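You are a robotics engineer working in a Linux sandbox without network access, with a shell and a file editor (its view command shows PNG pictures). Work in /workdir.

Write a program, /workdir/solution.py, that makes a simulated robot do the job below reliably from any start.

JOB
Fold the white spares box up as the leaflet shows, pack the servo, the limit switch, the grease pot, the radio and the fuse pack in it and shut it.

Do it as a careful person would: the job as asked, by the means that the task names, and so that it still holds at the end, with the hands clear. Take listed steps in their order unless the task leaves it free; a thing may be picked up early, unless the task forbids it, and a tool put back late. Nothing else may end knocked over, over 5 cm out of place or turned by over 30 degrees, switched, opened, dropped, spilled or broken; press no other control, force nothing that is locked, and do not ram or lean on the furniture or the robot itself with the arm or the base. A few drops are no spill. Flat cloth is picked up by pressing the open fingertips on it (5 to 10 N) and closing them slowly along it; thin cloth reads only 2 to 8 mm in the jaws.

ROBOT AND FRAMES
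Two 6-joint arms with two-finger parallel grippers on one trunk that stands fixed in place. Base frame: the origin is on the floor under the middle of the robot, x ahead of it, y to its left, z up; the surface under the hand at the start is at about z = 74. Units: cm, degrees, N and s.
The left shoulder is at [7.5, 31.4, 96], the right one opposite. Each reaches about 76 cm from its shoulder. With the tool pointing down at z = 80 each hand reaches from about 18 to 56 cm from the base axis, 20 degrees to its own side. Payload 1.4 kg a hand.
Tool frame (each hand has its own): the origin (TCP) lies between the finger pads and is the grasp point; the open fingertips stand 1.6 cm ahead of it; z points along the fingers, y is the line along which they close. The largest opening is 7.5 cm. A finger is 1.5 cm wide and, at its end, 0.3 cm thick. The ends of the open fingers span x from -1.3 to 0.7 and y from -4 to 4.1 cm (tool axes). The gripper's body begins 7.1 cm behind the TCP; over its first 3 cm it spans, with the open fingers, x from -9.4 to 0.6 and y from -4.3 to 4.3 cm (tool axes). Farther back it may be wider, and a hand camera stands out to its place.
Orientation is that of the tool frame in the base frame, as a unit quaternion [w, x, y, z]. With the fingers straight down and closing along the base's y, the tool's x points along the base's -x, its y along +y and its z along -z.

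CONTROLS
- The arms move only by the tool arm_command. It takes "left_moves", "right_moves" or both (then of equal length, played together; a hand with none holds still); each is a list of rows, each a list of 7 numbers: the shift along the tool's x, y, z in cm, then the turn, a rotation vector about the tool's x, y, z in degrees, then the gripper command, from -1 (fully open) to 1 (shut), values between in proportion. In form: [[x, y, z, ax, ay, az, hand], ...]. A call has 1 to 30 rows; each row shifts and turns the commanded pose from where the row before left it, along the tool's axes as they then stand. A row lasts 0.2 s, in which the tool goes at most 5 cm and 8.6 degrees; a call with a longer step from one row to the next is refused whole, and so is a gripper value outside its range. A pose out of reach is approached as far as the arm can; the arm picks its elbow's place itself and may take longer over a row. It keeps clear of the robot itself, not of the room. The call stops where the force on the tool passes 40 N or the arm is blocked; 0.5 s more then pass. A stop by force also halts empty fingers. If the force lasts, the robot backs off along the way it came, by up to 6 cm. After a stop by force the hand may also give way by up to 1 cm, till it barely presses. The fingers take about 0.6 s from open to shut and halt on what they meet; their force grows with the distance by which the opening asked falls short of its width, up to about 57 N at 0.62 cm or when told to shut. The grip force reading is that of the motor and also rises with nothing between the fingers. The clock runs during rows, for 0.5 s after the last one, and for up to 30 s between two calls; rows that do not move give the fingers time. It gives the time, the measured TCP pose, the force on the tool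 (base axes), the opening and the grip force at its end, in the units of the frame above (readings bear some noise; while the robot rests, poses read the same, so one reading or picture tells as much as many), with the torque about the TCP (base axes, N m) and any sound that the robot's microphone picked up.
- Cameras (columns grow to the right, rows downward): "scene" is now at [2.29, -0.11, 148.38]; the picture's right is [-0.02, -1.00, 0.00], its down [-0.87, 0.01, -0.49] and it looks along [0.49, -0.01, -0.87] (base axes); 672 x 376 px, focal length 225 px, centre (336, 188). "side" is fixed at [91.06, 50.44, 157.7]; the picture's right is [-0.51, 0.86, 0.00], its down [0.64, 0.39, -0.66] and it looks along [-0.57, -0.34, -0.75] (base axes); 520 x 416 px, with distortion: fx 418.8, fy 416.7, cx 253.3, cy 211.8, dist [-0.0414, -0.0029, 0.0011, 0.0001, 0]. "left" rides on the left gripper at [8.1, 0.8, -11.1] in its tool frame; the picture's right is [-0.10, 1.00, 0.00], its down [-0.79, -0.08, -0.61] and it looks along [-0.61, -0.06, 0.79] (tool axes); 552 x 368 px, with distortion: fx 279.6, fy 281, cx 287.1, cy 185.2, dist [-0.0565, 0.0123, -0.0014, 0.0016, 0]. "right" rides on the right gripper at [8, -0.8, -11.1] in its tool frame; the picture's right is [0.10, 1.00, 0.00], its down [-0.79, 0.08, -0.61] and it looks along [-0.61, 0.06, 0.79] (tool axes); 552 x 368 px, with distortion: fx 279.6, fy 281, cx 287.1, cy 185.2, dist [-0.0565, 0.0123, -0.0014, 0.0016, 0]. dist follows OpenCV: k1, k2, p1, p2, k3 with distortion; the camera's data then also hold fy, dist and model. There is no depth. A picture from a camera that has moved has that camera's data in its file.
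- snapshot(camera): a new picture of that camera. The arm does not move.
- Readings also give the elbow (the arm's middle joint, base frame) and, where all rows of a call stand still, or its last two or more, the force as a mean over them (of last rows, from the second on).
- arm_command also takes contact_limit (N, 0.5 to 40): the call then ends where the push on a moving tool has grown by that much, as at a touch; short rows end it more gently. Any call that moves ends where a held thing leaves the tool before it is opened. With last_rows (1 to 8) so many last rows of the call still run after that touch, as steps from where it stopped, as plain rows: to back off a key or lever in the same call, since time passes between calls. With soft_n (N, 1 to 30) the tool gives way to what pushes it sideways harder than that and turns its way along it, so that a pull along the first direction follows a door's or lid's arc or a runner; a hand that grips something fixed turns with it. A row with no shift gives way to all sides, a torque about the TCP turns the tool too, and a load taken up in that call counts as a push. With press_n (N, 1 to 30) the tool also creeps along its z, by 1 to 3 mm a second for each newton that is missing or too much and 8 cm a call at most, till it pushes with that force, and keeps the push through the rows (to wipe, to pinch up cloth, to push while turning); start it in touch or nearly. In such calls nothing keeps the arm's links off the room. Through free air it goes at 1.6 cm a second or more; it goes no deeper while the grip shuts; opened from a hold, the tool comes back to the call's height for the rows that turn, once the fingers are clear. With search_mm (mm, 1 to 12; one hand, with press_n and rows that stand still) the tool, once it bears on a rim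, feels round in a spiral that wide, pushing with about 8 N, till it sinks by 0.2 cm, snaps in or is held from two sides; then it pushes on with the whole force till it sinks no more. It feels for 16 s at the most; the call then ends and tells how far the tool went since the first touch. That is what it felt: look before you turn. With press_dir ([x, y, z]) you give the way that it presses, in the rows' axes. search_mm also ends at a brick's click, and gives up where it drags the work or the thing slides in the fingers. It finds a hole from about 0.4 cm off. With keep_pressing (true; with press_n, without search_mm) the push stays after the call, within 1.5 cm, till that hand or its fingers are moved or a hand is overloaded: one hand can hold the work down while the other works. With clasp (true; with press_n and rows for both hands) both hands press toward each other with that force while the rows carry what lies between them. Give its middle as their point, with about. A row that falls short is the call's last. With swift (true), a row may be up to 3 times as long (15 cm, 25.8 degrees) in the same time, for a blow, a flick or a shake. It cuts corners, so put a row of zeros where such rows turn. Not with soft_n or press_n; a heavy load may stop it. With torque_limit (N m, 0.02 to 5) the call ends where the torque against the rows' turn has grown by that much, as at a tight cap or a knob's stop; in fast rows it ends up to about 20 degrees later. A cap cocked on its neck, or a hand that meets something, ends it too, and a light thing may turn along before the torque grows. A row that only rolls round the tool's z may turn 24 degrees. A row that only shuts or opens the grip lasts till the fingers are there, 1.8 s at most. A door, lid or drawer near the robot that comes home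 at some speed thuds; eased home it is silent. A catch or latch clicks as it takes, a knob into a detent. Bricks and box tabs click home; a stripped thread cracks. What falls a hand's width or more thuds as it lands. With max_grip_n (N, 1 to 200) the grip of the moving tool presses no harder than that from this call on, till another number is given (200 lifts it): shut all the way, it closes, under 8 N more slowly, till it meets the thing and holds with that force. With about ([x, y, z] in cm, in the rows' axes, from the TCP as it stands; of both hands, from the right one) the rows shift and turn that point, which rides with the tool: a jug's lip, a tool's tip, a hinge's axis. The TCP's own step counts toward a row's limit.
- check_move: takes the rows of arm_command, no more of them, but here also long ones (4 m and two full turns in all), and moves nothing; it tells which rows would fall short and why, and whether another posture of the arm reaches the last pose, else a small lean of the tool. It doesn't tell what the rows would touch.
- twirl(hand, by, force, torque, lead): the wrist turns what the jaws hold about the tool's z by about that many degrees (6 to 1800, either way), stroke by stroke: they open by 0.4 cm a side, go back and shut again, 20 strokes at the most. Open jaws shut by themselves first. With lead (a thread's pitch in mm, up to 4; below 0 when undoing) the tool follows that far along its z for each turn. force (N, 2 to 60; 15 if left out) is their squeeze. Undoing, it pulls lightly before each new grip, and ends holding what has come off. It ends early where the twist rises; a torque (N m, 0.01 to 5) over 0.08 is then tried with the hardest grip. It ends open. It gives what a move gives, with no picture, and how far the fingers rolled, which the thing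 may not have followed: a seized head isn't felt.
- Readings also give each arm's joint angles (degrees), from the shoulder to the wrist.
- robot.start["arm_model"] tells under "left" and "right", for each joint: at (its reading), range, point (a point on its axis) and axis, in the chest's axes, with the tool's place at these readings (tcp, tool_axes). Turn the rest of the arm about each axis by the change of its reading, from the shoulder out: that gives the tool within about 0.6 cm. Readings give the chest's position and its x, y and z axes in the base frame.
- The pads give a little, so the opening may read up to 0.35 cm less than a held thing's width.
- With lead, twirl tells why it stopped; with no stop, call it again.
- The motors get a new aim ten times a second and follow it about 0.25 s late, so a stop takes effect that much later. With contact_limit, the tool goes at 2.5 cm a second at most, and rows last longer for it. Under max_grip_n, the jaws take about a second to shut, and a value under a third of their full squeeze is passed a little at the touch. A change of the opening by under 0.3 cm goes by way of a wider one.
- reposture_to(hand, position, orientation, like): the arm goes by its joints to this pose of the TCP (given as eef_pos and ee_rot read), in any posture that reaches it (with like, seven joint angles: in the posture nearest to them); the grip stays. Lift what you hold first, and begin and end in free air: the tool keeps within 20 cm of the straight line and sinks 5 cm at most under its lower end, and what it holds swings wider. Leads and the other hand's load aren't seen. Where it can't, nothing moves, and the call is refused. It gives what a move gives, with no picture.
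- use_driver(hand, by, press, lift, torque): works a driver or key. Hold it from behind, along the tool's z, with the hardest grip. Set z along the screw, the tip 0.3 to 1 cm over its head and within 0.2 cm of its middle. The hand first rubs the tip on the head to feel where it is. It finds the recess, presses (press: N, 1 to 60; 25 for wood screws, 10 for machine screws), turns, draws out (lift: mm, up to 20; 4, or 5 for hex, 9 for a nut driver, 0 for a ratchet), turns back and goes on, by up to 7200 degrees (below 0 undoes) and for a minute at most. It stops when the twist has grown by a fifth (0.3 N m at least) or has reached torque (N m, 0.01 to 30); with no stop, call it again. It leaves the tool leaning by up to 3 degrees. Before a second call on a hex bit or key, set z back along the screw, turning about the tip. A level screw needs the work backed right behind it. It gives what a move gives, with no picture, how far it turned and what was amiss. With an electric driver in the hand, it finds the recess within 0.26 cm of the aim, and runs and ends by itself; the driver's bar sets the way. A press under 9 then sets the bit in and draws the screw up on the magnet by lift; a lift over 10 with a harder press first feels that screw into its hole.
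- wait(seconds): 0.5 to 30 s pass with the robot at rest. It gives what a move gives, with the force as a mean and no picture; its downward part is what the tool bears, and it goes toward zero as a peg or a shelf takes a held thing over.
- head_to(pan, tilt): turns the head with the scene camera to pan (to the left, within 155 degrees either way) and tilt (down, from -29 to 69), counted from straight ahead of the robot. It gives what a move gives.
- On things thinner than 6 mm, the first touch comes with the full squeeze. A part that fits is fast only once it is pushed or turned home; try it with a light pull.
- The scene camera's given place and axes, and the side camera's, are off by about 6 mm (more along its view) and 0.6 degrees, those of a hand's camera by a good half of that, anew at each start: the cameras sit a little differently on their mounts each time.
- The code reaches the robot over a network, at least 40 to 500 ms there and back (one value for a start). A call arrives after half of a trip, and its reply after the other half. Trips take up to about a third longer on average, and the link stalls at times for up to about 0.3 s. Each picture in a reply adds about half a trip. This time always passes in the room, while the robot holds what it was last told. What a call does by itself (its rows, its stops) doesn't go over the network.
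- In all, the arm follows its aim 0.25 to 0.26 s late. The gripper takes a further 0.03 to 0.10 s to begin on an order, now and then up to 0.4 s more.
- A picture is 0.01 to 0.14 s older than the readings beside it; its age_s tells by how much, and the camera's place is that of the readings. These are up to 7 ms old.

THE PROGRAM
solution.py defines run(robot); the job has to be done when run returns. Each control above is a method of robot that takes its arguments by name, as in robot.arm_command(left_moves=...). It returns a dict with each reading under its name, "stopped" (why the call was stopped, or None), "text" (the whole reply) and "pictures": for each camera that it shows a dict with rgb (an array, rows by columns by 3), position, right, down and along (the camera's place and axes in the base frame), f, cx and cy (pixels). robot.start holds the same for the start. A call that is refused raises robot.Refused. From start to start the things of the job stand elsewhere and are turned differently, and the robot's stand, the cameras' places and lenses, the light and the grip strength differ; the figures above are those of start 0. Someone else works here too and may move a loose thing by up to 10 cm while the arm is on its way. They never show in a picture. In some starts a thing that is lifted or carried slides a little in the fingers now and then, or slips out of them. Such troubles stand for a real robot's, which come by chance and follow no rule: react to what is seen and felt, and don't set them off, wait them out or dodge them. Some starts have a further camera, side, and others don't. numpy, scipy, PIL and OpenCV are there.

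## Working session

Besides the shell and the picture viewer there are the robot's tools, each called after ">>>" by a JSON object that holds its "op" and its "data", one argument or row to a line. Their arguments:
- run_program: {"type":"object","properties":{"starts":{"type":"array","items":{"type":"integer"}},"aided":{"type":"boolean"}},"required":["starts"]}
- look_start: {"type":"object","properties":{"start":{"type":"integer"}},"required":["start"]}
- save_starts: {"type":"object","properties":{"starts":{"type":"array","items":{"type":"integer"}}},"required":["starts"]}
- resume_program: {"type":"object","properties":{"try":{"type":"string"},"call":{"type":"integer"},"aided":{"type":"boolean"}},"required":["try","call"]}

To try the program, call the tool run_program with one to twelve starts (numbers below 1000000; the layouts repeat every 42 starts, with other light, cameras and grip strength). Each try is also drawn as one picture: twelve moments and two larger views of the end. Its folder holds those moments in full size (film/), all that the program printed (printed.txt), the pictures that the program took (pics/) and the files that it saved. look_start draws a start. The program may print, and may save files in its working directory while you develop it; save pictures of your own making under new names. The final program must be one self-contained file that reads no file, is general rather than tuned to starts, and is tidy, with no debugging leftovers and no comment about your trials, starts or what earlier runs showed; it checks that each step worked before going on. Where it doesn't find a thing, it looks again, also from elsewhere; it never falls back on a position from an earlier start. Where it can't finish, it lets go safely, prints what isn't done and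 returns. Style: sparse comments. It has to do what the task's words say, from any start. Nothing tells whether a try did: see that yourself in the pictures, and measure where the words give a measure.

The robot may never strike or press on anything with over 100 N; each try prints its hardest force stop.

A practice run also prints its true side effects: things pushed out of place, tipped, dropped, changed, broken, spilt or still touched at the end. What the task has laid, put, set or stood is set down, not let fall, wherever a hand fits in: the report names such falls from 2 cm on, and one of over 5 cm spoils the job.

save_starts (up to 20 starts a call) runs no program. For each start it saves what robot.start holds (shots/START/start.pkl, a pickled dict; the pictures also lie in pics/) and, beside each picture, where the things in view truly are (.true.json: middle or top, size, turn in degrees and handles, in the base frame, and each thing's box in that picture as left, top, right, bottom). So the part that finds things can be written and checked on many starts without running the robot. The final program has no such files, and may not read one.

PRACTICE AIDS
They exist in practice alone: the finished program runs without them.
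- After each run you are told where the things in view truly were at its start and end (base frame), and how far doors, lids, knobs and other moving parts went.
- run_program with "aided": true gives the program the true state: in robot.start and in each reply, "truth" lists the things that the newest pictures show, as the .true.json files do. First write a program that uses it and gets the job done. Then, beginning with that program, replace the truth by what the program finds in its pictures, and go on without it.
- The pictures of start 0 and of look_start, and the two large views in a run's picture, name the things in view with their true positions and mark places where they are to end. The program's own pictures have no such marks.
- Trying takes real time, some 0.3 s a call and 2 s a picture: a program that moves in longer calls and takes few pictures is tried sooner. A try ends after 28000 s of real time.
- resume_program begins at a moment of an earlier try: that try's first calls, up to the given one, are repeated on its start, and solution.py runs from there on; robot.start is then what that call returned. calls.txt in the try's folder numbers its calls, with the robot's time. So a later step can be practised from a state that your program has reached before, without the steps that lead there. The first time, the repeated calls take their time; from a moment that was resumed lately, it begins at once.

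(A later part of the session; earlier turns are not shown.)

```bash
cd /workdir; cat src/lid.py src/job.py exp/full.py exp/pr.py
```

```text
def lid_pose(back, lid):
    return panel_poses({'back': back, 'lid': lid})[NAMES.index('lid')]


def behind(poses, width, v):
    """Whether a hand stays on the lid's side of v, which leaves the other hand room at the front wall."""
    return spread(np.array(poses), hand_points(width))[..., 1].min() > v


def hoisting_ways(arm, angles):
    """The hand takes a wing, leaning back, and turns with the lid and the back wall as it raises them."""
    ways, start = [], lid_pose(angles['back'], angles['lid'])
    for (c, s), v, side, lean, most in itertools.product(SIDES.items(), (21, 24, 27), (1, -1), (0, 15, 28, 38), (48, 56)):
        tilt = about_crease(hinge_frame('wing' + c), angles['wing' + c] - 90)
        grip = tilt @ hand_pose(np.eye(4), (s * 8.2, v, 2.3), side, 0, lean * side)
        poses = [start @ grip] + [lid_pose(a, 0) @ grip for a in np.linspace(0, most, 5)[1:]] + [shift(0, 0, 3) @ start @ grip]
        if behind(poses, 3.0, 2):
            ways.append(Way((56 - most) / 3, poses, 3.0, ['wing' + c], only=arm, fixed=[0, -1], most=most, grip=grip))
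    return ways


def fingertip_path(angles, slopes, leans, reaches):
    """The lid's poses at these slopes, and the (x, z) from the back crease of a fingertip that pushes it."""
    backs = np.interp(slopes, (slopes[0], max(98, slopes[0] + 25)), (angles['back'], 90))
    lids = np.array([lid_pose(b, a - b) for a, b in zip(slopes, backs)])
    along = np.radians(np.maximum(slopes, 90 - leans))
    out, off = np.c_[np.cos(along), np.sin(along)], np.c_[np.sin(along), -np.cos(along)]
    ends = spread(lids, vec(0, 31.35, 0)[None])[:, 0, 1:] - (9.15, 0)
    return lids, ends - reaches[:, None] * out + np.interp(slopes + leans, (90, 120, 190), (0.6, 0.3, 0.15))[:, None] * off


def pushing_way(cost, arm, poses, widths, slopes, lids):
    """A way along these poses, begun from behind the lid, if no more than a fingertip touches the lid."""
    for T, width, lid, slope in zip(poses, widths, lids, slopes):
        cloud, finger = hand_cloud(round(width, 1))
        Q = apply(inv(lid) @ T, cloud)
        if slope < 120 and (np.maximum(-Q[:, 2], Q[:, 1] - 31.4) < np.where(finger, -0.7, 1)).any():
            return []
    entry = shift(0, 3.5, 0) @ poses[0]
    return [Way(cost, [shift(0, 0, 6) @ entry, entry, *poses], 0.0, NAMES, only=arm, fixed=[0, 1], slopes=slopes, widths=widths)]


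def raising_ways(arm, angles):
    """Shut jaws go under the lid's end and follow it up, till the back wall stands."""
    start = angles['back'] + angles['lid'] - 2
    slopes = np.linspace(start, 104, int((104 - start) / 6) + 2)
    ways = []
    for lean in (40, 27, 15):
        lids, tips = fingertip_path(angles, slopes, np.full(len(slopes), lean), np.interp(slopes, (start + 10, 120), (2.2, 6)))
        for twist, side, u in itertools.product((-90, -45, 0, 45), (1, -1), (-3, 0, 3)):
            poses = [pose(rot((-lean, 0, 0)), (u, x + 9.15, z)) @ hand_pose(np.eye(4), (0, 0, 0), side, twist=twist) for x, z in tips]
            ways += pushing_way(abs(u) / 3 + (40 - lean) / 20, arm, poses, 0 * slopes, slopes, lids) if behind(poses, 0.0, 2) else []
    return ways


def closing_ways(arm, angles):
    """One fingertip follows the lid over and slides toward its hinge; the other one opens out to stand behind the back wall."""
    start, H = angles['back'] + angles['lid'] - 2, hinge_frame('back')
    slopes = np.r_[np.linspace(start, 158, int((158 - start) / 6) + 2), 164, 170, 178]
    ways = []
    for first in (40, 27, 15):
        leans = np.interp(slopes, (80, 125), (first, 33))
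        lids, tips = fingertip_path(angles, slopes, leans, np.interp(slopes, (50, 90, 118, 158), (2.2, 4.5, 12, 11.3)))
        others = tips + np.interp(slopes, (90, 118), (0.01, 6.9))[:, None] * np.c_[cos(leans), -sin(leans)]
        others[slopes >= 158] = 0.3, 3.7
        for y, side, pitch in itertools.product((-3, 0, 3), (1, -1), (-12, 0, 12, 24)):
            poses, widths = zip(*[jaw_pose(H, a, b, y, side, pitch) for a, b in zip(tips, others)])
            ways += pushing_way(abs(y) / 2 + abs(pitch) / 12 + (40 - first) / 20, arm, poses, widths, slopes, lids)
    return ways


def guiding_ways(arm, angles):
    """Shut jaws stand against the outside of the front wall, then bend the flap in over it, then bear on the lid."""
    H = hinge_frame('front')
    flaps = [panel_poses({'back': 90, 'lid': slope - 90, 'flap': flap})[NAMES.index('flap')]
             for slope, flap in ((158, min(angles['flap'], 85)), (159, 112), (170, 110))]
    face = [apply(inv(H) @ T, (0, 33.65, -0.25))[[0, 2]] for T in flaps]
    tips = [(2.4, 8), (2.4, 3.8), (0.4, 3.8), (3.2, face[0][1] + 0.6), *face, (0.6, 7), (0, 10), (-2.6, 9), (-2.6, 5.2)]
    ways = []
    for y, side, pitch, lean in itertools.product((-2, 0, 2), (1, -1), (-12, 0, 12, 24), (42, 34)):
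        poses = [hand_pose(H, (x, y, z), side, -lean, pitch) for x, z in tips]
        ways.append(Way(abs(y) / 2 + abs(pitch) / 12 + (42 - lean) / 6, poses, 0.0, NAMES, only=arm))
    return ways


class Closer(Packer):
    def slope(self):
        return self.angles['back'] + self.angles['lid']

    def hoist(self, way):
        """Raises the lid by a wing, so that it comes to rest off the table."""
        arm = way.arm
        self.approach(arm, self.B @ way.poses[0], 3, 3.0)
        self.jaws(arm, 0, rest=4, max_grip_n=200)
        arc = [self.B @ lid_pose(a, 0) @ way.grip for a in np.linspace(0, way.most, 9)]
        self.go(arm, *arc[1:], speed=6)
        self.take(self.robot.wait(seconds=6))
        self.go(arm, *arc[:2:-1], speed=6)
        self.jaws(arm, 2.5, rest=2)
        self.go(arm, arm.goal @ shift(0, 0, -4))
        self.angles['back'] = 20

    def push(self, way, last):
        """Goes behind the lid and pushes it to this slope. Tells whether it gave way."""
        arm, poses = way.arm, self.B @ way.poses
        self.travel({arm: poses[0]}, self.height(), way.widths[0])
        self.go(arm, poses[1], speed=8)
        self.settle(arm, 0.2)
        goals = [(T, width) for T, width, slope in zip(poses[2:], way.widths, way.slopes) if slope <= last]
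        for k in range(0, len(goals), 2):
            if self.go(arm, *goals[k:k + 2], speed=5) or apart(arm.now, arm.goal)[0] > 2.2:
                return False
        return True

    def back_off(self, way, slope):
        """Lets the lid come back to about this slope, and takes the hand away behind it."""
        arm, poses = way.arm, self.B @ way.poses[2:]
        reached = np.argmin([apart(T, arm.goal)[0] for T in poses])
        first = min(np.searchsorted(way.slopes, slope), reached)
        self.go(arm, *list(zip(poses, way.widths))[first:reached + 1][::-1], speed=7)
        self.go(arm, self.B @ shift(0, 5, 0) @ inv(self.B) @ arm.goal)

    def raise_back(self, way):
        self.push(way, 104)
        self.take(self.robot.wait(seconds=8))
        self.back_off(way, 36)
        self.angles['back'] = 60

    def tuck_flap(self, push, guide):
        """Brings the lid over and its flap in behind the front wall, and presses it home."""
        back, front, poses = push.arm, guide.arm, self.B @ guide.poses
        self.hover(front, poses[0], 0.0)
        self.go(front, poses[1], speed=6)
        self.settle(front, 0.2)
        self.go(front, poses[2], speed=3)
        self.settle(front)
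        if not self.push(push, 158):
            self.back_off(push, 80)
            self.go(front, poses[1], poses[0], speed=8)
            return
        self.settle(back, 0.2)
        self.go(front, poses[1], poses[0], poses[3], speed=8)
        self.settle(front, 0.2)
        self.go(front, poses[4], poses[5], speed=3)
        for arm in (front, back, front):
            self.settle(arm, 0.2)
        down = list(zip(self.B @ push.poses[-3:], push.widths[-3:]))
        self.play({back: self.track(back, down[:2], 3), front: self.track(front, [poses[6]], 2.5)})
        self.go(back, down[2], speed=3)
        self.go(front, *poses[7:10], speed=7)
        self.go(front, poses[10], speed=3)
        self.press(front, (2.5, 2.5))
        self.take(self.robot.wait(seconds=10))
        self.go(back, self.B @ shift(0, 2.5, 6) @ inv(self.B) @ back.goal)
        self.lift_off(front, 6)
        self.go(front, self.B @ shift(0, -7, 2) @ inv(self.B) @ front.goal)


EARS = {'back ear-': 158, 'back ear+': 158, 'front ear-': 142, 'front ear+': 142}  # how far each is bent


class Job(Closer):
    def stages(self):
        return [('find the blank and the parts', self.take_in), ('fold up the side walls', self.fold_sides),
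                ('fold in the ears', self.fold_ears), ('fold up the front wall and tuck it in', self.fold_front),
                ('fold up the wings and the flap', self.fold_lid), ('pack the parts', self.pack_parts),
                ('raise the back wall', self.fold_back), ('shut the lid', self.shut_lid)]

    def take_in(self):
        self.survey()
        self.loose = {name: self.spot(name) for name in PARTS}
        self.claim_space()

    def raise_flaps(self, flaps):
        """Folds up each flap, given with how far to bend it and where it may rest; those in reach come first."""
        while flaps:
            name = self.easiest({name: [sweeping_ways(name, self.angles)] for name in flaps})
            self.raise_flap(name, *flaps.pop(name))

    def fold_sides(self):
        self.raise_flaps({'side+': (142, 74), 'side-': (142, 74)})

    def ear_steps(self, name, arm):
        """One hand turns the ear, while the other one holds the card down well away from it."""
        end = 'front' if arm is self.front_arm() else 'back'
        depths = (20.5, 22) if name.startswith(end) else (36, 38)
        return ear_ways(arm, name, self.angles, EARS[name]), holding_ways(self.other(arm), end, depths)

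    def fold_ears(self):
        front, back = self.front_arm(), self.back_arm()
        for _ in range(10):
            names = [name for name, most in EARS.items() if self.angles[name] < 0.5 * most]
            if not names:
                return
            jobs = [(name, back) for name in names if 'back' in name] + [(name, front) for name in names]
            options = {job: self.ear_steps(*job) for job in jobs}
            job = self.easiest(options)
            self.fold_ear(job[0], *self.choose(*options[job]))
        raise Trouble('the ears did not fold in')

    def fold_front(self):
        arm = self.front_arm()
        holds, tucks = holding_ways(self.other(arm), 'front', (22, 24.5)), tucking_ways(arm)
        for _ in range(12):
            front, roll, lifts = self.angles['front'], self.angles['roll'], lifting_ways(arm, self.angles)
            if front < 8 and roll < 15:
                self.raise_flap('roll', 0, 15, later=[holds, lifts, tucks])
            elif front + roll < 115 and (front < 30 or roll < 46):
                self.lift_front(*self.choose(lifts, holds, later=[tucks]))
            elif self.tuck_roll(*self.choose(tucks, holds)):
                self.seat_top(self.choose(seating_ways(arm)))
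                self.release(arm)
                self.look(arm)
                return
        raise Trouble('the tabs of the front wall did not click in')

    def fold_lid(self):
        self.raise_flaps({'wing+': (171, 91), 'wing-': (171, 91), 'flap': (122, 55)})

    def pack_parts(self):
        for name in PARTS:
            self.pack(name)

    def fold_back(self):
        front, back = self.front_arm(), self.back_arm()
        for _ in range(5):
            if self.slope() > 30:
                return
            low = self.slope() < 8
            ways = hoisting_ways(back, self.angles) if low else raising_ways(back, self.angles)
            later = [raising_ways(back, self.angles), closing_ways(back, {'back': 40, 'lid': 0}), guiding_ways(front, self.angles)]
            way, hold = self.choose(ways, seating_ways(front), later=later)
            self.seat_top(hold)
            (self.hoist if low else self.raise_back)(way)
            self.park(back)
            self.release(front)
            self.park()
            self.look(changed={'back': (0, 40 if low else 80), 'lid': (-10, 30)})
        raise Trouble('the back wall did not come up')

    def shut_lid(self):
        for _ in range(4):
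            self.tuck_flap(*self.choose(closing_ways(self.back_arm(), self.angles), guiding_ways(self.front_arm(), self.angles)))
            self.angles.update(back=80, lid=30)
            self.park()
            self.take(self.robot.wait(seconds=10))
            self.look(changed={'back': (30, 90), 'lid': (0, 95)})
            if self.slope() > 174:
                return
        raise Trouble('the lid did not stay shut')

    def give_up(self):
        """Lets go of whatever the hands hold, and takes them away."""
        for arm in self.arms:
            if self.parked(arm):
                continue
            arm.start_afresh()
            if arm.squeeze > 10 and arm.width > 1.4:
                self.go(arm, shift(0, 0, TABLE + 1.5 - arm.now[2, 3]) @ arm.goal, speed=2.5, contact_limit=12)
            self.jaws(arm, min(arm.width + 2, OPEN), max_grip_n=200)
            self.go(arm, shift(0, 0, 6) @ arm.goal, speed=5)
        self.park()


def run(robot):
    job = Job(robot)
    stages = job.stages()
    try:
        while stages:
            stages[0][1]()
            del stages[0]
        print('The box is folded, packed and shut.')
    except (Trouble, robot.Refused) as trouble:
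        print(f'Stopped, as {trouble}. Not done:', '; '.join(text for text, _ in stages))
        try:
            job.give_up()
        except (Trouble, robot.Refused):
            print('The hands could not be taken to their resting places.')
_eat=Spy.eat
def _eat2(s,r):
    old={n:(s.T[n][0] if n=='box' else s.T[n]['centre']) for n in ITEMS+['box'] if n in s.T}
    _eat(s,r)
    for n,p in old.items():
        q=s.T[n][0] if n=='box' else s.T[n]['centre']
        d=np.linalg.norm(np.subtract(p,q))
        if d>2.5 and s.__dict__.get('doing') not in (n,'slide'): print('   MOVED',s.calls,n,p,q)
Spy.eat=_eat2
def _wrap(name,f):
    g=getattr(Job,name)
    def h(j,*a,**k):
        f(j,*a,**k); return g(j,*a,**k)
    setattr(Job,name,h)
def _w(j,*names,frame=None,doing=None): j.watch=names; j.frame=frame; j.robot.doing=doing
def _sweep(j,way,most):
    n=way.touches[0]; _w(j,*((n,) if n!='roll' else ('top','inner')),frame=way.H)
    print(f'[{j.robot.calls}] sweep {n} {way.arm.hand} at {way.angle:.0f} side {way.side} pitch {way.pitch} top {way.top} spot {way.H[:2,3]}')
_wrap('sweep',_sweep)
_wrap('slide_box',lambda j,g:(_w(j,doing='slide'),print(f'[{j.robot.calls}] slide to ({g[0,3]:.1f},{g[1,3]:.1f},{yaw_of(g):.0f})')))
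_wrap('fold_ear',lambda j,n,w,h:(_w(j,n,'side'+n[-1]),print(f'[{j.robot.calls}] ear {n} {w.arm.hand}')))
_wrap('lift_front',lambda j,w,h:(_w(j,'front','top','inner','front ear+','front ear-',frame=hinge_frame('front')),print(f'[{j.robot.calls}] lift front')))
_wrap('tuck_roll',lambda j,w,h:(_w(j,'front','top','inner','front ear+','front ear-',frame=hinge_frame('front')),print(f'[{j.robot.calls}] tuck')))
_wrap('seat_top',lambda j,w:(_w(j,'front','top','inner'),print(f'[{j.robot.calls}] seat')))
_wrap('grasp',lambda j,n,p:(_w(j,doing=n),print(f'[{j.robot.calls}] grasp {n} {p.arm.hand} {p.kind}')))
for _n in ('hoist','raise_back','tuck_flap'):
    _wrap(_n,lambda j,*a,_n=_n:(_w(j,'top','back','lid','flap','wing+','wing-'),print(f'[{j.robot.calls}] {_n}')))
_look3=Bench.look
def _look4(j,*a,**k):
    f=_look3(j,*a,**k); save(j,str(j.robot.calls),True); return f
Bench.look=_look4
RESUME=None; UNTIL=8
def run(robot):
    global _t0
    if RESUME:
        def far(r): return sum(apart(a['read'],reading(robot.start,a['hand']))[0] for a in pickle.load(open(f'/workdir/runs/{r[0]}/ck_{r[1]}.pkl','rb'))[1])
        r=min(RESUME,key=far); print('resume',r,far(r),time.strftime('%H:%M:%S'))
        j=restore(Job,robot,f'runs/{r[0]}/ck_{r[1]}.pkl',r[1])
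        for a in j.arms: a.update(j.robot.last)
        globals().get('before',lambda j:None)(j)
    else: j=Job(Spy(robot)); j.stage=0
    try:
        for text,stage in j.stages()[j.stage:UNTIL]:
            stage(); j.stage+=1; print('==== DONE',j.stage,text,j.robot.calls,time.strftime('%H:%M'),'cpu',round(time.process_time())); save(j,str(j.robot.calls),True)
            if j.stage==1: report(j,'survey'); print('edge',j.edge,{n:(P[:2,3],truly(j,n)[:28]) for n,P in j.loose.items()})
    except (Trouble,robot.Refused) as e:
        print('STOP',e); snap(j,'scene','left','right')
        try: j.give_up()
        except Trouble as e: print('STOP2',e)
VAR={}
def prise(self,way):
    arm=way.arm; v=VAR
    jaws=arm.width-2.0
    stopped=self.roll_to(way,LEVEL,arm.width-0.1,jaws,0,load=arm.load,rest=2,max_grip_n=v['g0'])
    if v['cont']:
        rolls=[LEVEL+5,way.top]
    else: rolls=np.linspace(LEVEL,way.top,int(way.top/6)+2)[1:]
    for roll in rolls:
        if stopped or arm.squeeze<1.5: break
        if v['cont'] and roll>10:
            way.sunk+=0.7*self.sinking(arm); w=arm.width
            rs=np.linspace(way.roll,roll,5)[1:]; way.roll=roll
            stopped=self.go(arm,*[shift(0,0,-way.sunk)@self.B@rolled(way,way.anchor+0.1,r,w-0.4*(r/30)**2) for r in rs],speed=6.5,width=jaws,max_grip_n=v['g2'])
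        else: stopped=self.roll_to(way,roll,arm.width,jaws,0.1,max_grip_n=v['g1'] if roll<19 else v['g2'])
    return not stopped
Job.prise=prise
VARS={'B':dict(cont=1,g0=14,g1=14,g2=13,lv=-2.5),'C':dict(cont=0,g0=14,g1=19,g2=16,lv=-2.5),'D':dict(cont=0,g0=7,g1=14,g2=11,lv=-5),'E':dict(cont=1,g0=7,g1=14,g2=18,lv=-5)}
def run(robot):
    global LEVEL
    j=Job(Spy(robot)); j.take_in(); report(j,'survey')
    k=int(abs(robot.start['left_eef_pos'][0])*100)
    for name in ('wing+','wing-','flap','side+','side-'):
        k+=1; tag='BCDE'[k%4]; VAR.update(VARS[tag]); LEVEL=VAR['lv']
        try:
            way=j.choose(sweeping_ways(name,j.angles)); c=j.robot.calls
            j.sweep(way,142); j.look(way.arm,changed={name:(0,60)})
            print('RESULT',tag,name,c,round(j.robot.T[name]))
        except Trouble as e: print('STOP',name,e)
```

```bash
cd /workdir; cat src/items.py src/parts.py; cat ps3.py ed.py sm; cat plansim.py
```

```text
HOLD = np.array([(-6.9, -6.9), (6.9, 7.4)])  # the part of the floor that the wings and the flap leave free


def picking_ways(name, P, square=True):
    """Grips on a part that lies at P in the box frame. Square ones are fit for carrying it."""
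    ways = []
    for twist, pitch in itertools.product(range(0, 360, 15), (-15, 0, 12, 24, 33, 41, 45, 50)):
        across = abs(sin(twist)) > 0.7 or name == 'grease pot'
        skew = 0 if name == 'grease pot' else abs(wrap(twist, 90))
        if square and (skew or pitch > 41) or name == 'radio' and abs(sin(twist)) < 0.4:
            continue
        grip = hand_pose(np.eye(4), (0, 0, 1.05 + 0.4 * (pitch > 45)), 1, 0, pitch, twist, at=vec(0.1, 0, 0.9 + 0.7 * (pitch > 45)))
        span = PARTS[name][2][int(across)]
        cost = abs(pitch) / 12 + skew / 8 + 2 * (across == (name == 'limit switch'))
        ways.append(Way(cost, [shift(0, 0, 3.5) @ P @ grip, P @ grip], OPEN if skew else min(span + 2.2, OPEN), [name],
                        grip=grip, span=span, kind=(pitch, across)))
    return ways


def packing_ways(name, pick, packed, angles, end):
    """Places on the floor for a part in this grip. The pot goes in the middle, the others in the corners at that end."""
    ways, width = [], round(pick.span + 0.6, 1)
    cloud, finger = hand_cloud(width)
    middle = shift(0, 0.4 + 0.9 * end, 0)
    for yaw in range(0, 360, 30 if name == 'grease pot' else 90):
        turned = planar(0, 0, yaw, CARD)
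        rim = apply(turned, outline(name))
        low, high = HOLD - (rim[:, :2].min(0), rim[:, :2].max(0))
        grid = np.array(list(itertools.product(*np.linspace(low, high, 21).T)))
        places = np.array([shift(u, v, 0) @ turned for u, v in grid])
        gap = gap_to(packed, spread(places, np.r_[outline(name), outline(name) / 2, apply(pick.grip, cloud[finger])]))
        if name == 'grease pot':
            cost = 1.5 * np.linalg.norm(grid - middle[:2, 3], axis=1)
        else:
            cost = 1.5 * (high[0] - np.abs(grid[:, 0]) + np.abs(grid[:, 1] - (high if end > 0 else low)[1]))
        cost += 8 * np.maximum(0.7 - gap, 0)
        tried = (Way(pick.cost + cost[i], [places[i] @ pick.grip, shift(0, 0, 7.5) @ places[i] @ pick.grip], width,
                     only=pick.arm, margin=0.3, pick=pick, place=places[i]) for i in np.argsort(cost)[:120] if gap[i] > 0.15)
        ways += itertools.islice((way for way in tried if way.clear(angles)), 2)
    return ways


def stowed(name, P):
    """Whether a part at this pose of the box frame lies inside, out of the way of the wings and the flap."""
    body = apply(P, outline(name) * (*np.divide(PARTS[name][0][:2], PARTS[name][2]), 1))
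    return (np.abs(body[:, :2] - (0, 0.5)) < (7.9, 8.2)).all()


class Packer(Folder):
    def __init__(self, robot):
        super().__init__(robot)
        self.packed = {}

    def overviews(self):
        """Pictures of the table, from the head and then from the hands."""
        self.park()
        yield self.picture()
        for k, arm in itertools.product(range(4), self.arms):
            x, y = (self.B[:2, 3], (40, 30 * arm.side), (55, 20 * arm.side), (50, 50 * arm.side))[k]
            heading = bearing(y - arm.chain.points[0, 1], x - arm.chain.points[0, 0])
            goal = hand_pose(np.eye(4), (x, y, TABLE + 18), 1, 0, 30, heading + 90)
            if arm.room(goal[None])[0] > 3:
                self.travel({arm: goal}, 12, OPEN)
                yield self.picture(arm)
                self.park(arm)

    def spot(self, name, wrong=()):
        """Searches the table and the box for a part, but not at the wrong places."""
        areas = [(apply(self.B, middle), reach) for middle, reach in (((0, 0, 0), 60), ((0, 0, CARD), 12), ((0, 22, CARD), 14))]
        for picture in self.overviews():
            merit, P = max((sight_part(picture, name, *area, 0.3, wrong) for area in areas), key=lambda found: found[0])
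            if merit > 0.52:
                return P
        raise Trouble(f'the {name} was not found')

    def close_look(self, arm, name, P):
        merit, P = sight_part(self.picture(arm), name, P[:3, 3], 12, 0.15)
        return P if merit > 0.55 else None

    def picks(self, name, square=True):
        """The grips on a part that are in reach, the best of each kind for each arm."""
        ways = [w for w in picking_ways(name, inv(self.B) @ self.loose[name], square) if w.clearance(self.angles) > 0.5]
        table = self.costs(ways, self.B[None], 3 if square else 0.5)[0]
        found = {}
        for j, k in zip(*np.unravel_index(np.argsort(table, None), table.shape)):
            if np.isfinite(table[j, k]) and (k, ways[j].kind) not in found:
                found[k, ways[j].kind] = Way(**{**vars(ways[j]), 'arm': self.arms[k], 'cost': table[j, k]})
        return list(found.values())

    def grasp(self, name, pick):
        """Looks at the part from just above it and shuts the jaws on it. Tells whether they hold it."""
        arm, P = pick.arm, self.loose.pop(name)
        self.hover(arm, shift(0, 0, 3.5) @ P @ pick.grip, pick.width)
        seen = self.close_look(arm, name, P)
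        if seen is None:
            return False
        turn = 0 if name == 'grease pot' else wrap(yaw_of(seen) - yaw_of(P), 180)
        self.loose[name] = seen = planar(*seen[:2, 3], yaw_of(P) + turn, P[2, 3])
        if apart(seen, P)[0] > 1.5 or abs(turn) > 12:
            return False
        self.go(arm, shift(0, 0, 2.2) @ seen @ pick.grip, speed=5)
        self.settle(arm, 0.2)
        if not self.go(arm, seen @ pick.grip, speed=4):
            self.settle(arm, 0.2)
            self.jaws(arm, 0, rest=6, max_grip_n=30)
            if arm.width > 1.4:
                return True
        self.let_go(arm, pick.width)
        return False

    def free_move(self, arm, name):
        """A short move for a held part, to a free place within easy reach."""
        P, rim = self.loose[name], apply(self.B, footprint(self.angles))

        def fitness(move):
            path = spread(np.array([shift(*s * move) @ P for s in (0.25, 0.5, 0.75, 1)]), outline(name))
            free = min(self.part_gap(path, [name]).min(), np.linalg.norm(path[:, ::2, None] - rim, axis=-1).min(),
                       path[..., 0].min() - self.edge, path[..., 1].min() - self.bounds[0][1] + 5)
            free = min(free, Way(0, [inv(self.B) @ shift(*move) @ arm.goal], OPEN).clearance(self.angles))
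            radius = np.linalg.norm((P[:3, 3] + move - arm.chain.points[0])[:2])
            return 20 * min(free, 1) + 2 * min(free, 4) + min(arm.room((shift(*move) @ arm.goal)[None])[0], 3) - abs(radius - 42)

        return max((r * vec(cos(a), sin(a), 0) for r in (2, 4, 8, 12) for a in range(0, 360, 20)), key=fitness)

    def draw_nearer(self, name):
        """Shifts a part that no square grip reaches."""
        picks = self.picks(name, False)
        if not picks:
            raise Trouble(f'the {name} is out of reach')
        arm = picks[0].arm
        if self.grasp(name, picks[0]):
            move, start = self.free_move(arm, name), arm.goal
            self.go(arm, *[shift(*(s * move + (0, 0, up))) @ start for s, up in ((0.15, 0.8), (1, 0.8), (1, 0))], speed=5, rest=2)
            self.let_go(arm, min(arm.width + 2, OPEN), 3.5)
            self.note_part(name, self.close_look(arm, name, shift(*move) @ self.loose[name]))
            self.look(arm)

    def note_part(self, name, P):
        """Counts a part that was seen at P as packed or loose."""
        self.loose.pop(name, None)
        if P is not None and stowed(name, inv(self.B) @ P):
            self.packed[name] = inv(self.B) @ P
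        elif P is not None:
            self.loose[name] = P

    def lower_in(self, way):
        """Lowers a held part to its place on the floor. Tells whether it got there."""
        arm, goal = way.arm, self.B @ way.poses[0]
        self.go(arm, shift(0, 0, 5.8) @ goal, speed=6)
        self.settle(arm, 0.2)
        for above in (2.8, 1.2, -0.1):
            if self.go(arm, shift(0, 0, above) @ goal, speed=4) or arm.width < 1.4:
                return False
            if arm.force[2] > 12:
                return (arm.now - goal)[2, 3] < 1.3
            if above > 2:
                self.settle(arm, 0.15)
        return True

    def take_stock(self, picture, reach):
        """Updates where the packed parts lie. Returns those that the picture shows."""
        sightings = {name: sight_part(picture, name, (self.B @ P)[:3, 3], reach, 0.2) for name, P in self.packed.items()}
        seen = {name: inv(self.B) @ P for name, (merit, P) in sightings.items() if merit > 0.8}
        self.packed.update(seen)
        return seen

    def stow(self, name, way):
        """Carries the held part into the box and sets it down."""
        arm = way.arm
        del self.loose[name]
        arm.busy = True
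        for _ in range(4):
            self.travel({arm: self.B @ way.poses[1]}, self.height() + 0.6)
            if arm.width < 1.4:
                break
            self.take_stock(self.look(arm).views[0].picture, 8)
            better = self.best(self.places_for(name, way.pick)) or way
            if apart(better.place, way.place)[0] > 0.8 or apart(better.place, way.place)[1] > 1:
                way = better
                self.travel({arm: self.B @ way.poses[1]}, self.height() + 0.6)
            if self.lower_in(way):
                break
        if arm.width > 1.4:
            self.jaws(arm, arm.width + 1.0, rest=3)
        self.go(arm, shift(0, 0, 7) @ arm.goal, speed=6)
        self.jaws(arm, OPEN, rest=2, max_grip_n=200)
        self.look(arm)
        self.note_part(name, self.close_look(arm, name, self.B @ way.place))
        arm.busy = False

    def places_for(self, name, pick):
        end = -1 if pick.arm is self.front_arm() else 1
        if name != 'grease pot' and sum(end * T[1, 3] > 2.5 for T in self.packed.values()) > 1:
            end = -end
        return packing_ways(name, pick, self.packed, self.angles, end)

    def packing_way(self, name):
        """The best way to pick a part up and put it in, or None."""
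        ways = [way for pick in self.picks(name) for way in self.places_for(name, pick)]
        goal = self.better_place([ways])[1] if ways and not self.best(ways) else None
        if goal is not None:
            self.slide_box(goal)
        return self.best(ways)

    def pack(self, name):
        wrong = []
        for _ in range(8):
            if name not in self.loose:
                self.note_part(name, self.spot(name, wrong))
            if name in self.packed:
                return
            before, way = self.loose[name], self.packing_way(name)
            if not way:
                self.draw_nearer(name)
            elif self.grasp(name, way.pick):
                self.stow(name, way)
            elif name not in self.loose:
                wrong.append(before[:2, 3])
            if name in self.packed:
                return
        raise Trouble(f'the {name} could not be packed')


PARTS = {  # the body's length, width and height; its label; its length and width with all that sticks out
    'servo': ((4.0, 3.6, 2.0), (3.3, 2.1), (5.4, 4.6)),
    'limit switch': ((4.2, 2.6, 1.8), (3.0, 1.4), (4.2, 4.4)),
    'grease pot': ((4.2, 4.2, 2.4), (2.8, 1.9), (4.2, 4.2)),
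    'radio': ((4.8, 3.4, 2.0), (3.5, 2.2), (8.4, 3.4)),
    'fuse pack': ((5.4, 3.6, 2.2), (3.6, 2.3), (5.4, 3.6))}


def outline(name):
    """Points round a part, in its own frame."""
    turns = np.arange(0, 360, 7.5)
    P = np.c_[cos(turns), sin(turns), 0 * turns]
    return (P if name == 'grease pot' else P / np.abs(P).max(1)[:, None]) * (*PARTS[name][2], 0) / 2


def gap_to(parts, P):
    """How far each set of points stays from the parts that lie at these poses."""
    gap = np.full(P.shape[:-2], 9.0)
    for name, T in parts.items():
        Q = np.abs(apply(inv(T), P))
        across = np.hypot(Q[..., 0], Q[..., 1]) - 2.1 if name == 'grease pot' else (Q[..., :2] - vec(*PARTS[name][2]) / 2).max(-1)
        gap = np.minimum(gap, np.maximum(across, Q[..., 2] - PARTS[name][0][2]).min(-1))
    return gap


def ramp(x, zero, one):
    return np.clip((x - zero) / (one - zero), 0, 1).astype(np.float32)


def table_colour(picture):
    rgb = picture.rgb[::4, ::4].reshape(-1, 3) + 8.0
    green = np.log(rgb[:, 1] ** 2 / rgb[:, 0] / rgb[:, 2])
    usable = (rgb[:, 1] > 80) & (green < 0.55)
    return np.median(rgb[usable & (green >= np.percentile(green[usable], 95) - 0.07)], axis=0)


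def evidence(name, image, table, step):
    """For each point of an image, how much it has of the part's colour, of a label's white and of the table."""
    tone = np.log((image + 8) / table).astype(np.float32)
    n = int(1 / step)
    around = ndimage.percentile_filter(tone.max(-1)[::n, ::n], 60, size=11).clip(-0.6, 0.1)
    tone -= cv2.resize(around, image.shape[1::-1])[..., None]
    red, blue, level = tone[..., 0] - tone[..., 1], tone[..., 2] - tone[..., 1], tone.max(-1)
    colour = {'radio': ramp(blue, 0.25, 0.5) * ramp(red, 0.35, 0.2),
              'fuse pack': ramp(blue, -0.1, -0.45) * ramp(red, -0.05, 0.08) * ramp(red, 0.7, 0.5),
              'servo': ramp(level, -0.05, -0.5) * ramp(np.hypot(red - 0.1, blue - 0.15), 0.4, 0.25),
              'limit switch': ramp(red, 0.2, 0.5) * ramp(blue, -0.4, -0.2),
              'grease pot': ramp(red, -0.03, -0.3) * ramp(blue, 0.25, 0.1)}[name]
    white = ramp(tone.min(-1), -0.25, 0.1) * ramp(np.hypot(red - 0.1, blue - 0.1), 0.45, 0.25)
    if name == 'servo':
        white *= ramp(red, 0.01, 0.05) * ramp(red + blue, 0.05, 0.12)
    return colour, white, ramp(np.hypot(red, blue), 0.15, 0.09) * ramp(level, -0.55, -0.35)


def part_zones(name, yaw, step):
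    """Weights for the means over a part's label, the rim of its top, a band round it and the ground farther off."""
    (length, width, _), label, _ = PARTS[name]
    x, y = np.mgrid[-int(5.5 / step):int(5.5 / step) + 1, -int(5.5 / step):int(5.5 / step) + 1] * step
    u, v = np.abs(x * cos(yaw) + y * sin(yaw)), np.abs(y * cos(yaw) - x * sin(yaw))
    off_label = np.maximum(u - label[0] / 2, v - label[1] / 2)
    off_body = np.hypot(u, v) - length / 2 if length == width else np.maximum(u - length / 2, v - width / 2)
    on_label, on_body = ramp(off_label, step / 2, -step / 2), ramp(off_body, step / 2, -step / 2)
    zones = on_label, on_body - on_label, ramp(off_body, 1, 0.8) - on_body, ramp(off_body, 1.6, 1.8) * ramp(off_body, 3, 2.8)
    return [zone / zone.sum() for zone in zones]


def sight_part(picture, name, around, reach, step, apart_from=()):
    """How much the likeliest thing within reach of a point looks like the part, and its pose."""
    xs, ys = (c + np.arange(-reach - 4, reach + 4, step) for c in around[:2])
    image, seen = picture.from_above(xs, ys, around[2] + PARTS[name][0][2])
    colour, white, ground = (e * seen for e in evidence(name, image, table_colour(picture), step))
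    allowed = np.hypot(xs[:, None] - around[0], ys - around[1]) < reach
    for x, y in apart_from:
        allowed &= np.hypot(xs[:, None] - x, ys - y) > 4
    if reach > 20:
        allowed = allowed * ramp(cv2.filter2D(ground, -1, part_zones(name, 0, step)[3]), 0, 0.5)
    found = []
    for yaw in np.arange(0, 180, 50 * step if reach > 20 else 4):
        label, rim, band, _ = part_zones(name, yaw, step)
        own, pale = cv2.filter2D(colour, -1, rim - (label + band) / 2), cv2.filter2D(white, -1, label - rim)
        merit = allowed * (own + np.minimum(pale, own) - 2 * np.maximum(0.25 - pale, 0) * (name == 'servo'))
        i, j = np.unravel_index(merit.argmax(), merit.shape)
        found.append((float(merit[i, j]), xs[i], ys[j], yaw))
    merit, x, y, yaw = max(found)
    return merit, planar(x, y, yaw, around[2])
import re,glob,sys,collections
R=collections.defaultdict(list)
for d in sorted(glob.glob(f'runs/{sys.argv[1]}*')):
    for l in open(d+'/log.txt'):
        if l.startswith('RESULT'):
            _,tag,name,c,got=l.split(); seq=[]
            for t in open(d+'/trace.txt'):
                w=t.split()
                if int(w[0])>int(c):
                    if w[1].startswith('lift_off'): break
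                    m=[m for m in re.finditer(r'\|\w p(\S+),\S+,(\S+) e(\S+) w(\S+) g(\S+) F\S+,(\S+)',t) if abs(float(m[2]))<6]
                    if m and w[1].startswith(('set_down','roll_to','prise')):
                        e=max(abs(float(x)) for x in m[0][3].split(','))
                        seq.append((w[2]+':' if w[2][0]!='|' else '')+f"{float(m[0][4]):.2f}g{m[0][5]}F{m[0][6]}"+('!' if 'STOP' in t else '')+('~' if e>1.8 else ''))
            R[tag].append((int(got),d[14:],name,c,seq))
for tag in sorted(R):
    print(tag,sorted(r[0] for r in R[tag]))
    for r in sorted(R[tag]):
        if r[0]<int(sys.argv[2]): print('    ',*r[:4],*r[4][:7])
def sub(path, old, new):
    s=open(path).read(); assert s.count(old)==1, (path, s.count(old), old[:70]); open(path,'w').write(s.replace(old,new))
def cut(path, first, last, new):
    s=open(path).read(); a=s.index(first); b=s.index(last,a+1) if last else len(s); open(path,'w').write(s[:a]+new+s[b:])
F,J,M,I,L,P,BE,T,H=['src/%s.py'%n for n in 'folds job motion items lid plan bench track'.split()]+['exp/full.py']
#!/usr/bin/env python3
"""compact view of logs: ./sm 072 [starts...]"""
import sys,glob,re
pre=sys.argv[1]; ds=sorted(glob.glob(f'/workdir/runs/{pre}*'),key=lambda d:int(d.split('start')[1]))
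if len(sys.argv)>2: ds=[d for d in ds if d.split('start')[1] in sys.argv[2:]]
AB=lambda n:n.replace('front ear','fe').replace('back ear','be').replace('side','s').replace('wing','w')
for d in ds:
    out=[]; lastw=None
    for l in open(d+'/log.txt'):
        l=l.rstrip()
        m=re.match(r'\[(\d+)\] sweep (\S+) (\w)\w+ at (\S+) side (\S+) pitch (\S+)',l)
        if m:
            if lastw!=m[2]: out.append(f'[{m[1]}]{AB(m[2])}:')
            lastw=m[2]; out.append(f'{m[3]}{m[6] if m[6]!="0" else ""}'); continue
        m=re.match(r'\[(\d+) \d+r\] look (?:left|right)? ?(.*?) ?B=\((.*?)\)(.*) share (\S+)',l)
        if m:
            ang=dict(re.findall(r'((?:front|back) ear[+-]|[a-z]+[+-]?)=(\S+)',m[4]))
            s=','.join(ang.get(n,'0') for n in m[2].split(',') if n)
            s=re.sub(r'(-?\d+)/(-?\d+)(\??)',lambda k:k[0] if abs(int(k[1])-int(k[2]))>5 and not k[3] else k[1],s)
            if float(m[5])<0.7: s+=f'(sh{m[5]})'
            if s: out.append('→'+s)
            continue
        m=re.match(r'\[(\d+)\] slide to \((.*)\)',l)
        if m: out.append(f'>({m[2]})'); continue
        m=re.match(r'\[(\d+)\] (.*)',l)
        if m:
            t=m[2]
            if t.startswith('close'):
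                k=re.search(r'merit (\S+)',t); out.append('m'+k[1]); continue
            lastw=None; out.append(f'[{m[1]}]'+AB(t).replace(' left','L').replace(' right','R').replace('ear ','')); continue
        if l.startswith('===='): out.append('|'+l.split()[2]+'|'); continue
        m=re.match(r'\s+!! (\d+) (.*)',l)
        if m:
            t=m[2]; k='lost' if 'held thing' in t else 'FORCE' if 'force on' in t else 'reach' if 'out of reach' in t else t[:70]
            if k!='lost': out.append(f'!{m[1]}{k}')
            continue
        m=re.match(r'\s+♪ (\d+) (.*)',l)
        if m: out.append('♪'+re.sub(r"heard: |[\[\]']",'',m[2])[:24]); continue
        if l.startswith(('STOP','   MOVED','REFUSED','NOTE')): out.append(l.strip()[:110])
    p=open(d+'/printed.txt').read().strip().split('\n')
    if any('Traceback' in x for x in p): out.append('CRASH '+p[-1][:80])
    print(d.split('/')[-1][4:]+':',' '.join(out).replace(' →','→'))
exec(open('/workdir/pl.py').read())
import json,copy
base=load('runs/064_start13/ck_packed.pkl',Job)
def things(f):
    d=json.load(open(f)); return d if isinstance(d,list) else d['things']
for s in map(int,sys.argv[1:]):
    T={}
    for cam in ('scene','left','right','side'):
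        f=f'/workdir/shots/{s}/pics/000_{cam}.true.json'
        if os.path.exists(f): T.update({t['name']:t for t in things(f)})
    j=copy.copy(base); b=T['white spares box']; j.B=planar(*b['centre'][:2],b['yaw'],TABLE); j.packed={}; j.angles={n:0.0 for n in HINGES}
    j.loose={n:planar(*T[n]['centre'][:2],T[n]['yaw'],TABLE) for n in PARTS if n in T}
    st=pickle.load(open(f'/workdir/shots/{s}/start.pkl','rb')); j.edge=table_edge(Picture(st['pictures']['scene']),j.B); j.edge={9:32,19:28,35:27,22:22}.get(s,j.edge); j.claim_space()
    out=[f'{s} B({j.B[0,3]:.0f},{j.B[1,3]:.0f},{yaw_of(j.B):.0f}) e{j.edge:.0f}']; t0=time.time()
    def slide(goal): out.append(f'>({goal[0,3]:.0f},{goal[1,3]:.0f},{yaw_of(goal):.0f})'); j.B=goal
    j.slide_box=slide
    j.look=lambda *a,**k:None
    for n in 'hold_down release seat_top park take'.split(): setattr(j,n,lambda *a,**k:None)
    class Rb:
        def wait(s,**k): pass
    j.robot=Rb()
    def sweep(way,most):
        n=way.touches[0]; a=j.angles[n]; j.angles[n]=17 if a<8 else 55 if a<40 else min(0.62*most-7,80 if 'side' in n else 99); a<8 and out.append(n[0]+n[-1]+way.arm.hand[0])
    j.sweep=sweep
    def ear(n,w,h): j.angles[n]=0.62*EARS[n]-7; out.append(n[0]+'e'+n[-1]+w.arm.hand[0])
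    j.fold_ear=ear
    j.lift_front=lambda w,h:(j.angles.update(front=41,roll=64),out.append('lift'))
    def tuck(w,h): j.angles.update({'front':90,'roll':180,'side+':89,'side-':89,'front ear+':90,'front ear-':90}); out.append('tuck'); return True
    j.tuck_roll=tuck
    j.hoist=lambda w:(setattr(j,'nxt',11),out.append('hoist'),j.angles.update(back=11))
    j.raise_back=lambda w:(out.append('raise'),j.angles.update(back=40))
    try:
        j.fold_sides(); j.fold_ears(); j.fold_front(); j.fold_lid(); j.loose={}; j.fold_back()
        j.choose(closing_ways(j.back_arm(),j.angles),guiding_ways(j.front_arm(),j.angles))
    except Trouble as e: out.append('TROUBLE '+str(e))
    print(' '.join(out),f'{time.time()-t0:.0f}s',flush=True)
```

```bash
cd /workdir; ./sm 076 | sed -E 's/^([^:]*:).*\|6\|/\1/' | cut -c1-400; cat exp/h.py
```

```text
start2: [1203]seat [1214]hoist→3,8 [1228]seat [1238]raise_back !1254reach !1256reach !1258reach STOP a hand did not get where it was sent !1263reach !1268reach !1271reach !1274reach STOP2 a hand did not get where it was sent
start4: [1077]seat [1089]hoist→4,10/-1 [1102]seat [1113]raise_back !1129reach !1131reach !1133reach STOP a hand did not get where it was sent !1138reach !1143reach !1146reach !1149reach STOP2 a hand did not get where it was sent
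start5: [824]seat [835]hoist→17,-8 [850]seat [861]raise_back !877reach !879reach !881reach STOP a hand did not get where it was sent !886reach !891reach !894reach !897reach STOP2 a hand did not get where it was sent
start6: [852]seat [863]hoist→9,2 [877]seat [888]raise_back !904reach !906reach !908reach STOP a hand did not get where it was sent !913reach !918reach !921reach !924reach STOP2 a hand did not get where it was sent
start9: [911]seat [922]hoist→9,0 [935]seat [946]raise_back !962reach !964reach !966reach STOP a hand did not get where it was sent !971reach !976reach !979reach !982reach STOP2 a hand did not get where it was sent
start12: [865]seat [877]hoist→11,0 [891]seat [901]raise_back→35,8 |7| [919]tuck_flap !920reach !922reach !924reach STOP a hand did not get where it was sent !929reach !931reach !933reach !935reach STOP2 a hand did not get where it was sent
start13: [734]seat [745]hoist→9,-4 [758]seat [768]hoist→6,4 [781]seat [791]raise_back !807reach !809reach !811reach STOP a hand did not get where it was sent !816reach !821reach !824reach !827reach STOP2 a hand did not get where it was sent
start14: >(33.9,-7.6,-11) [743]seat [754]hoist→11,0 [771]seat [781]raise_back !797reach !799reach !801reach STOP a hand did not get where it was sent !806reach !811reach !814reach !817reach STOP2 a hand did not get where it was sent
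start15: [882]seat [893]hoist→5,5 [909]seat [920]raise_back !936reach !938reach !940reach STOP a hand did not get where it was sent !945reach !950reach !953reach !956reach STOP2 a hand did not get where it was sent
start16: >(39.5,-16.7,7)→(sh0.69) [1378]seat [1387]hoist→7,6 [1401]seat [1410]raise_back !1426reach→36,11(sh0.62) |7| [1431]tuck_flap !1432reach !1434reach !1436reach STOP a hand did not get where it was sent !1441reach !1443reach !1445reach !1447reach STOP2 a hand did not get where it was sent
start33: >(42.2,13.4,172) [836]seat [846]hoist→15,-6 [861]seat [871]raise_back→36,4 |7| [891]tuck_flap !931reach !934reach !937reach STOP a hand did not get where it was sent !942reach !944reach !947reach !950reach !953reach STOP2 a hand did not get where it was sent
start39: |1| [45]s+: r24→0 >(40.3,8.9,-18) l→3 l→8 l→29 l→61 l→74 [177]s-: l→10 r24→33 r24→68 r24→79 |2| [258]be-L→91 >(41.8,7.8,-21) [287]fe+R→80 [307]be+L→84 >(43.1,7.7,11) [342]fe-R→81 |3| [361]roll: r24→16 [385]lift front→26,67 [408]lift front→36,67 >(40.7,4.9,-20) [442]tuck ♪click, click [485]seat |4| [500]w+: l→-2 l-12→-2 l12→-2 l12→0 l24→0 >(41.6,5.7,-12) l→-2 l24→-2 >(43.8,5.3,-7) l-12 !65


import pickle, json, time, os
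np.set_printoptions(precision=2, suppress=True, linewidth=200)
SHORT={'lid flap':'flap','back wall':'back','front wall':'front','inner wall':'inner','wall top':'top','left side':'side-','right side':'side+','left back ear':'back ear-','right back ear':'back ear+','left front ear':'front ear-','right front ear':'front ear+','left lid wing':'wing-','right lid wing':'wing+','lid':'lid'}
_log=open('log.txt','w')
_t0=time.time()
def print(*a):
    _log.write(' '.join(str(x) for x in a).replace('np.float64','')+'\n'); _log.flush()
class Spy:
    def __init__(s,robot): s._r=robot; s.start=robot.start; s.Refused=robot.Refused; s.calls=0; s.T={}; s.last=robot.start; s.eat(robot.start)
    def eat(s,r):
        s.last=r; s.fresh=set(); s.time=r.get('time',getattr(s,'__dict__').get('time',0))
        for t in r.get('truth') or []:
            n=t['name']
            if n=='white spares box': s.T['box']=(t['centre'],t['yaw'],t['tilt']); s.fresh.add('box')
            elif n.startswith('white spares box ') and 'now' in t: s.T[SHORT[n[17:]]]=t['now']; s.fresh.add(SHORT[n[17:]])
            else: s.T[n]=t
        if 'top' in s.T and 'inner' in s.T:
            s.T['roll']=s.T['top']+s.T['inner']
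            if {'top','inner'}&s.fresh: s.fresh.add('roll')
    def __getattr__(s,n):
        f=getattr(s._r,n)
        def call(**k):
            r=f(**k); s.calls+=1; s.eat(r)
            if n=='arm_command':
                short=[l for l in r['text'].split('\n') if l.startswith(('left hand','right hand'))]
                odd=[l for l in r['text'].split('\n') if 'sound' in l.lower() or 'click' in l.lower() or 'thud' in l.lower() or 'heard' in l.lower()]
                if odd: print('   ♪',s.calls,odd)
                if r['stopped'] or short: print('   !!',s.calls,str(r['stopped'])[:110],short and short[0][:200])
            return r
        return call
def _note(self,arm):
    return ','.join(f"{self.robot.T.get(n,-99):.0f}" for n in self.watch)+f"/{arm.squeeze:.0f}/{arm.width:.2f}/{arm.force[2]:.0f}"
Bench.note=_note; Bench.watch=()
def tv(j,*names): return ','.join(f"{j.robot.T.get(n,-99):.0f}"+('' if n in j.robot.fresh else '?') for n in names or j.watch)
def report(j,tag='',fit=None):
    T=j.robot.T; s=f"[{j.robot.calls} {time.time()-_t0:.0f}r] {tag} B=({j.B[0,3]:.1f},{j.B[1,3]:.1f},{yaw_of(j.B):.1f})"
    if 'box' in T: s+=f" true({T['box'][0][0]},{T['box'][0][1]},{T['box'][1]:.0f}"+(f" z{T['box'][0][2]} tilt{T['box'][2]})" if T['box'][2] else ')')
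    s+=' '+' '.join(f"{n}={a:.0f}/{tv(j,n)}" for n,a in j.angles.items() if abs(a)>2 or abs(T.get(n,0))>2)
    print(s+(f' share {fit.share():.2f}' if fit else ''))
def save(j,tag,quiet=False):
    d={k:v for k,v in j.__dict__.items() if k not in('robot','arms')}
    pickle.dump((d,[{**a.__dict__,'chain':a.chain.__dict__} for a in j.arms],j.robot.T),open(f'ck_{tag}.pkl','wb')); quiet or print('checkpoint',tag,'call',j.robot.calls)
def restore(cls,robot,path,calls=0):
    d,arms,T=pickle.load(open('/workdir/'+path,'rb')); j=cls.__new__(cls); j.heard=''; j.__dict__.update(d); j.robot=Spy(robot); j.robot.calls=calls; j.arms=[]
    for a in arms: x=Arm.__new__(Arm); x.load=np.zeros(2); x.unsure=True; x.__dict__.update(a); x.chain=Chain.__new__(Chain); x.chain.__dict__.update(a['chain']); j.arms.append(x)
    j.robot.T={**T,**j.robot.T}; return j
def snap(j,*cams):
    for c in cams: j.robot.snapshot(camera=c)
ITEMS=['servo','limit switch','grease pot','radio','fuse pack']
def cheat(j):
    j.loose={n:planar(*j.robot.T[n]['centre'][:2],j.robot.T[n]['yaw'],TABLE) for n in ITEMS if n in j.robot.T}; j.claim_space()
    for a in j.arms: a.busy=False
def _seen(j,views,changed,slide):
    pickle.dump(dict(views=[(v.picture.__dict__,v.doubt) for v in views],B=j.B,angles=j.angles,changed=changed,slide=slide,T=dict(j.robot.T),fresh=set(j.robot.fresh)),open(f'look_{j.robot.calls:03d}.pkl','wb'))
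Bench.seen=_seen
class Stop(Exception): pass
def check(j,tag,fit):
    report(j,tag,fit); T=j.robot.T
    bad=[n for n,a in j.angles.items() if n in j.robot.fresh and abs(a-T[n])>9]
    if bad or fit.share()<0.5: raise Stop(str(bad))
def guarded(f):
    def run(robot):
        try: f(robot)
        except (Stop,Trouble) as e: print('STOP',type(e).__name__,e)
    return run

def sync(j):
    """after a resume: take the state from the truth"""
    for a in j.arms:
        a.update(j.robot.last); d=apart(a.aim,a.read); print('aim-read',a.hand,np.array(d))
        if d[0]>1.5 or d[1]>3: a.start_afresh()
    fresh=set()
    for c in ('scene','left','right'): j.robot.snapshot(camera=c); fresh|=j.robot.fresh
    T=j.robot.T; j.angles={n:float(T.get(n,0)) if n in fresh else j.angles.get(n,0.0) for n in HINGES}
    j.B=planar(T['box'][0][0]-0.9,T['box'][0][1],T['box'][1],TABLE)
    j.look(slide=2.5)
_look=Bench.look
def _look2(j,*a,**k):
    f=_look(j,*a,**k); report(j,'look '+' '.join(x.hand for x in a)+' '+','.join(k.get('changed') or ()),f); return f
Bench.look=_look2

KNOWN=('time','left_','right_','chest','head pan','left joints','right joints')
def sounds(j): return [l for l in j.robot.last['text'].split('\n') if not l.startswith(KNOWN)]
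import sys
_trace=open('trace.txt','w')
_take=Rig.take
def _take2(j,reply):
    before=[a.read for a in j.arms]; widths=[a.width for a in j.arms]
    _take(j,reply)
    f=sys._getframe(1); names=[]
    while f and len(names)<2:
        if f.f_code.co_name not in ('play','go','jaws','<lambda>','run'): names.append(f.f_code.co_name)
        f=f.f_back
    s=f"{j.robot.calls} {'<'.join(names)[:22]:22s} {tv(j)}"
    for a,b,w in zip(j.arms,before,widths):
        if apart(a.read,b)[0]>0.02 or abs(a.width-w)>0.02 or abs(a.force[2])>7:
            F=getattr(j,'frame',None); F=(j.B if j.B is not None else np.eye(4))@(np.eye(4) if F is None else F)
            p=apply(inv(F)@a.now,TIP); e=p-apply(inv(F)@a.goal,TIP)
            s+=f" |{a.hand[0]} p{p[0]:.1f},{p[1]:.1f},{p[2]:.2f} e{e[0]:.1f},{e[1]:.1f},{e[2]:.1f} w{a.width:.2f} g{a.squeeze:.0f} F"+','.join(f'{x:.0f}' for x in a.force@F[:3,:3])
    _trace.write(s+(' STOP' if reply.get('stopped') else '')+' '+(reply.get('heard') or '')+'\n'); _trace.flush()
    return reply
Rig.take=_take2

def truly(j,n):
    t=j.robot.T.get(n)
    if not t: return ''
    p=apply(inv(j.B),t['centre']); return f"true {t['centre']} yaw {t['yaw']} tilt {t.get('tilt')} box({p[0]:.1f},{p[1]:.1f})"
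_close=Packer.close_look
def _close2(j,arm,name,P):
    m,Q=sight_part(j.picture(arm),name,P[:3,3],12,0.15)
    print(f"[{j.robot.calls}] close {arm.hand} {name} merit {m:.2f} ({Q[0,3]:.1f},{Q[1,3]:.1f},{yaw_of(Q):.0f}) exp ({P[0,3]:.1f},{P[1,3]:.1f},{yaw_of(P):.0f})",truly(j,name))
    return Q if m>0.55 else None
Packer.close_look=_close2
```

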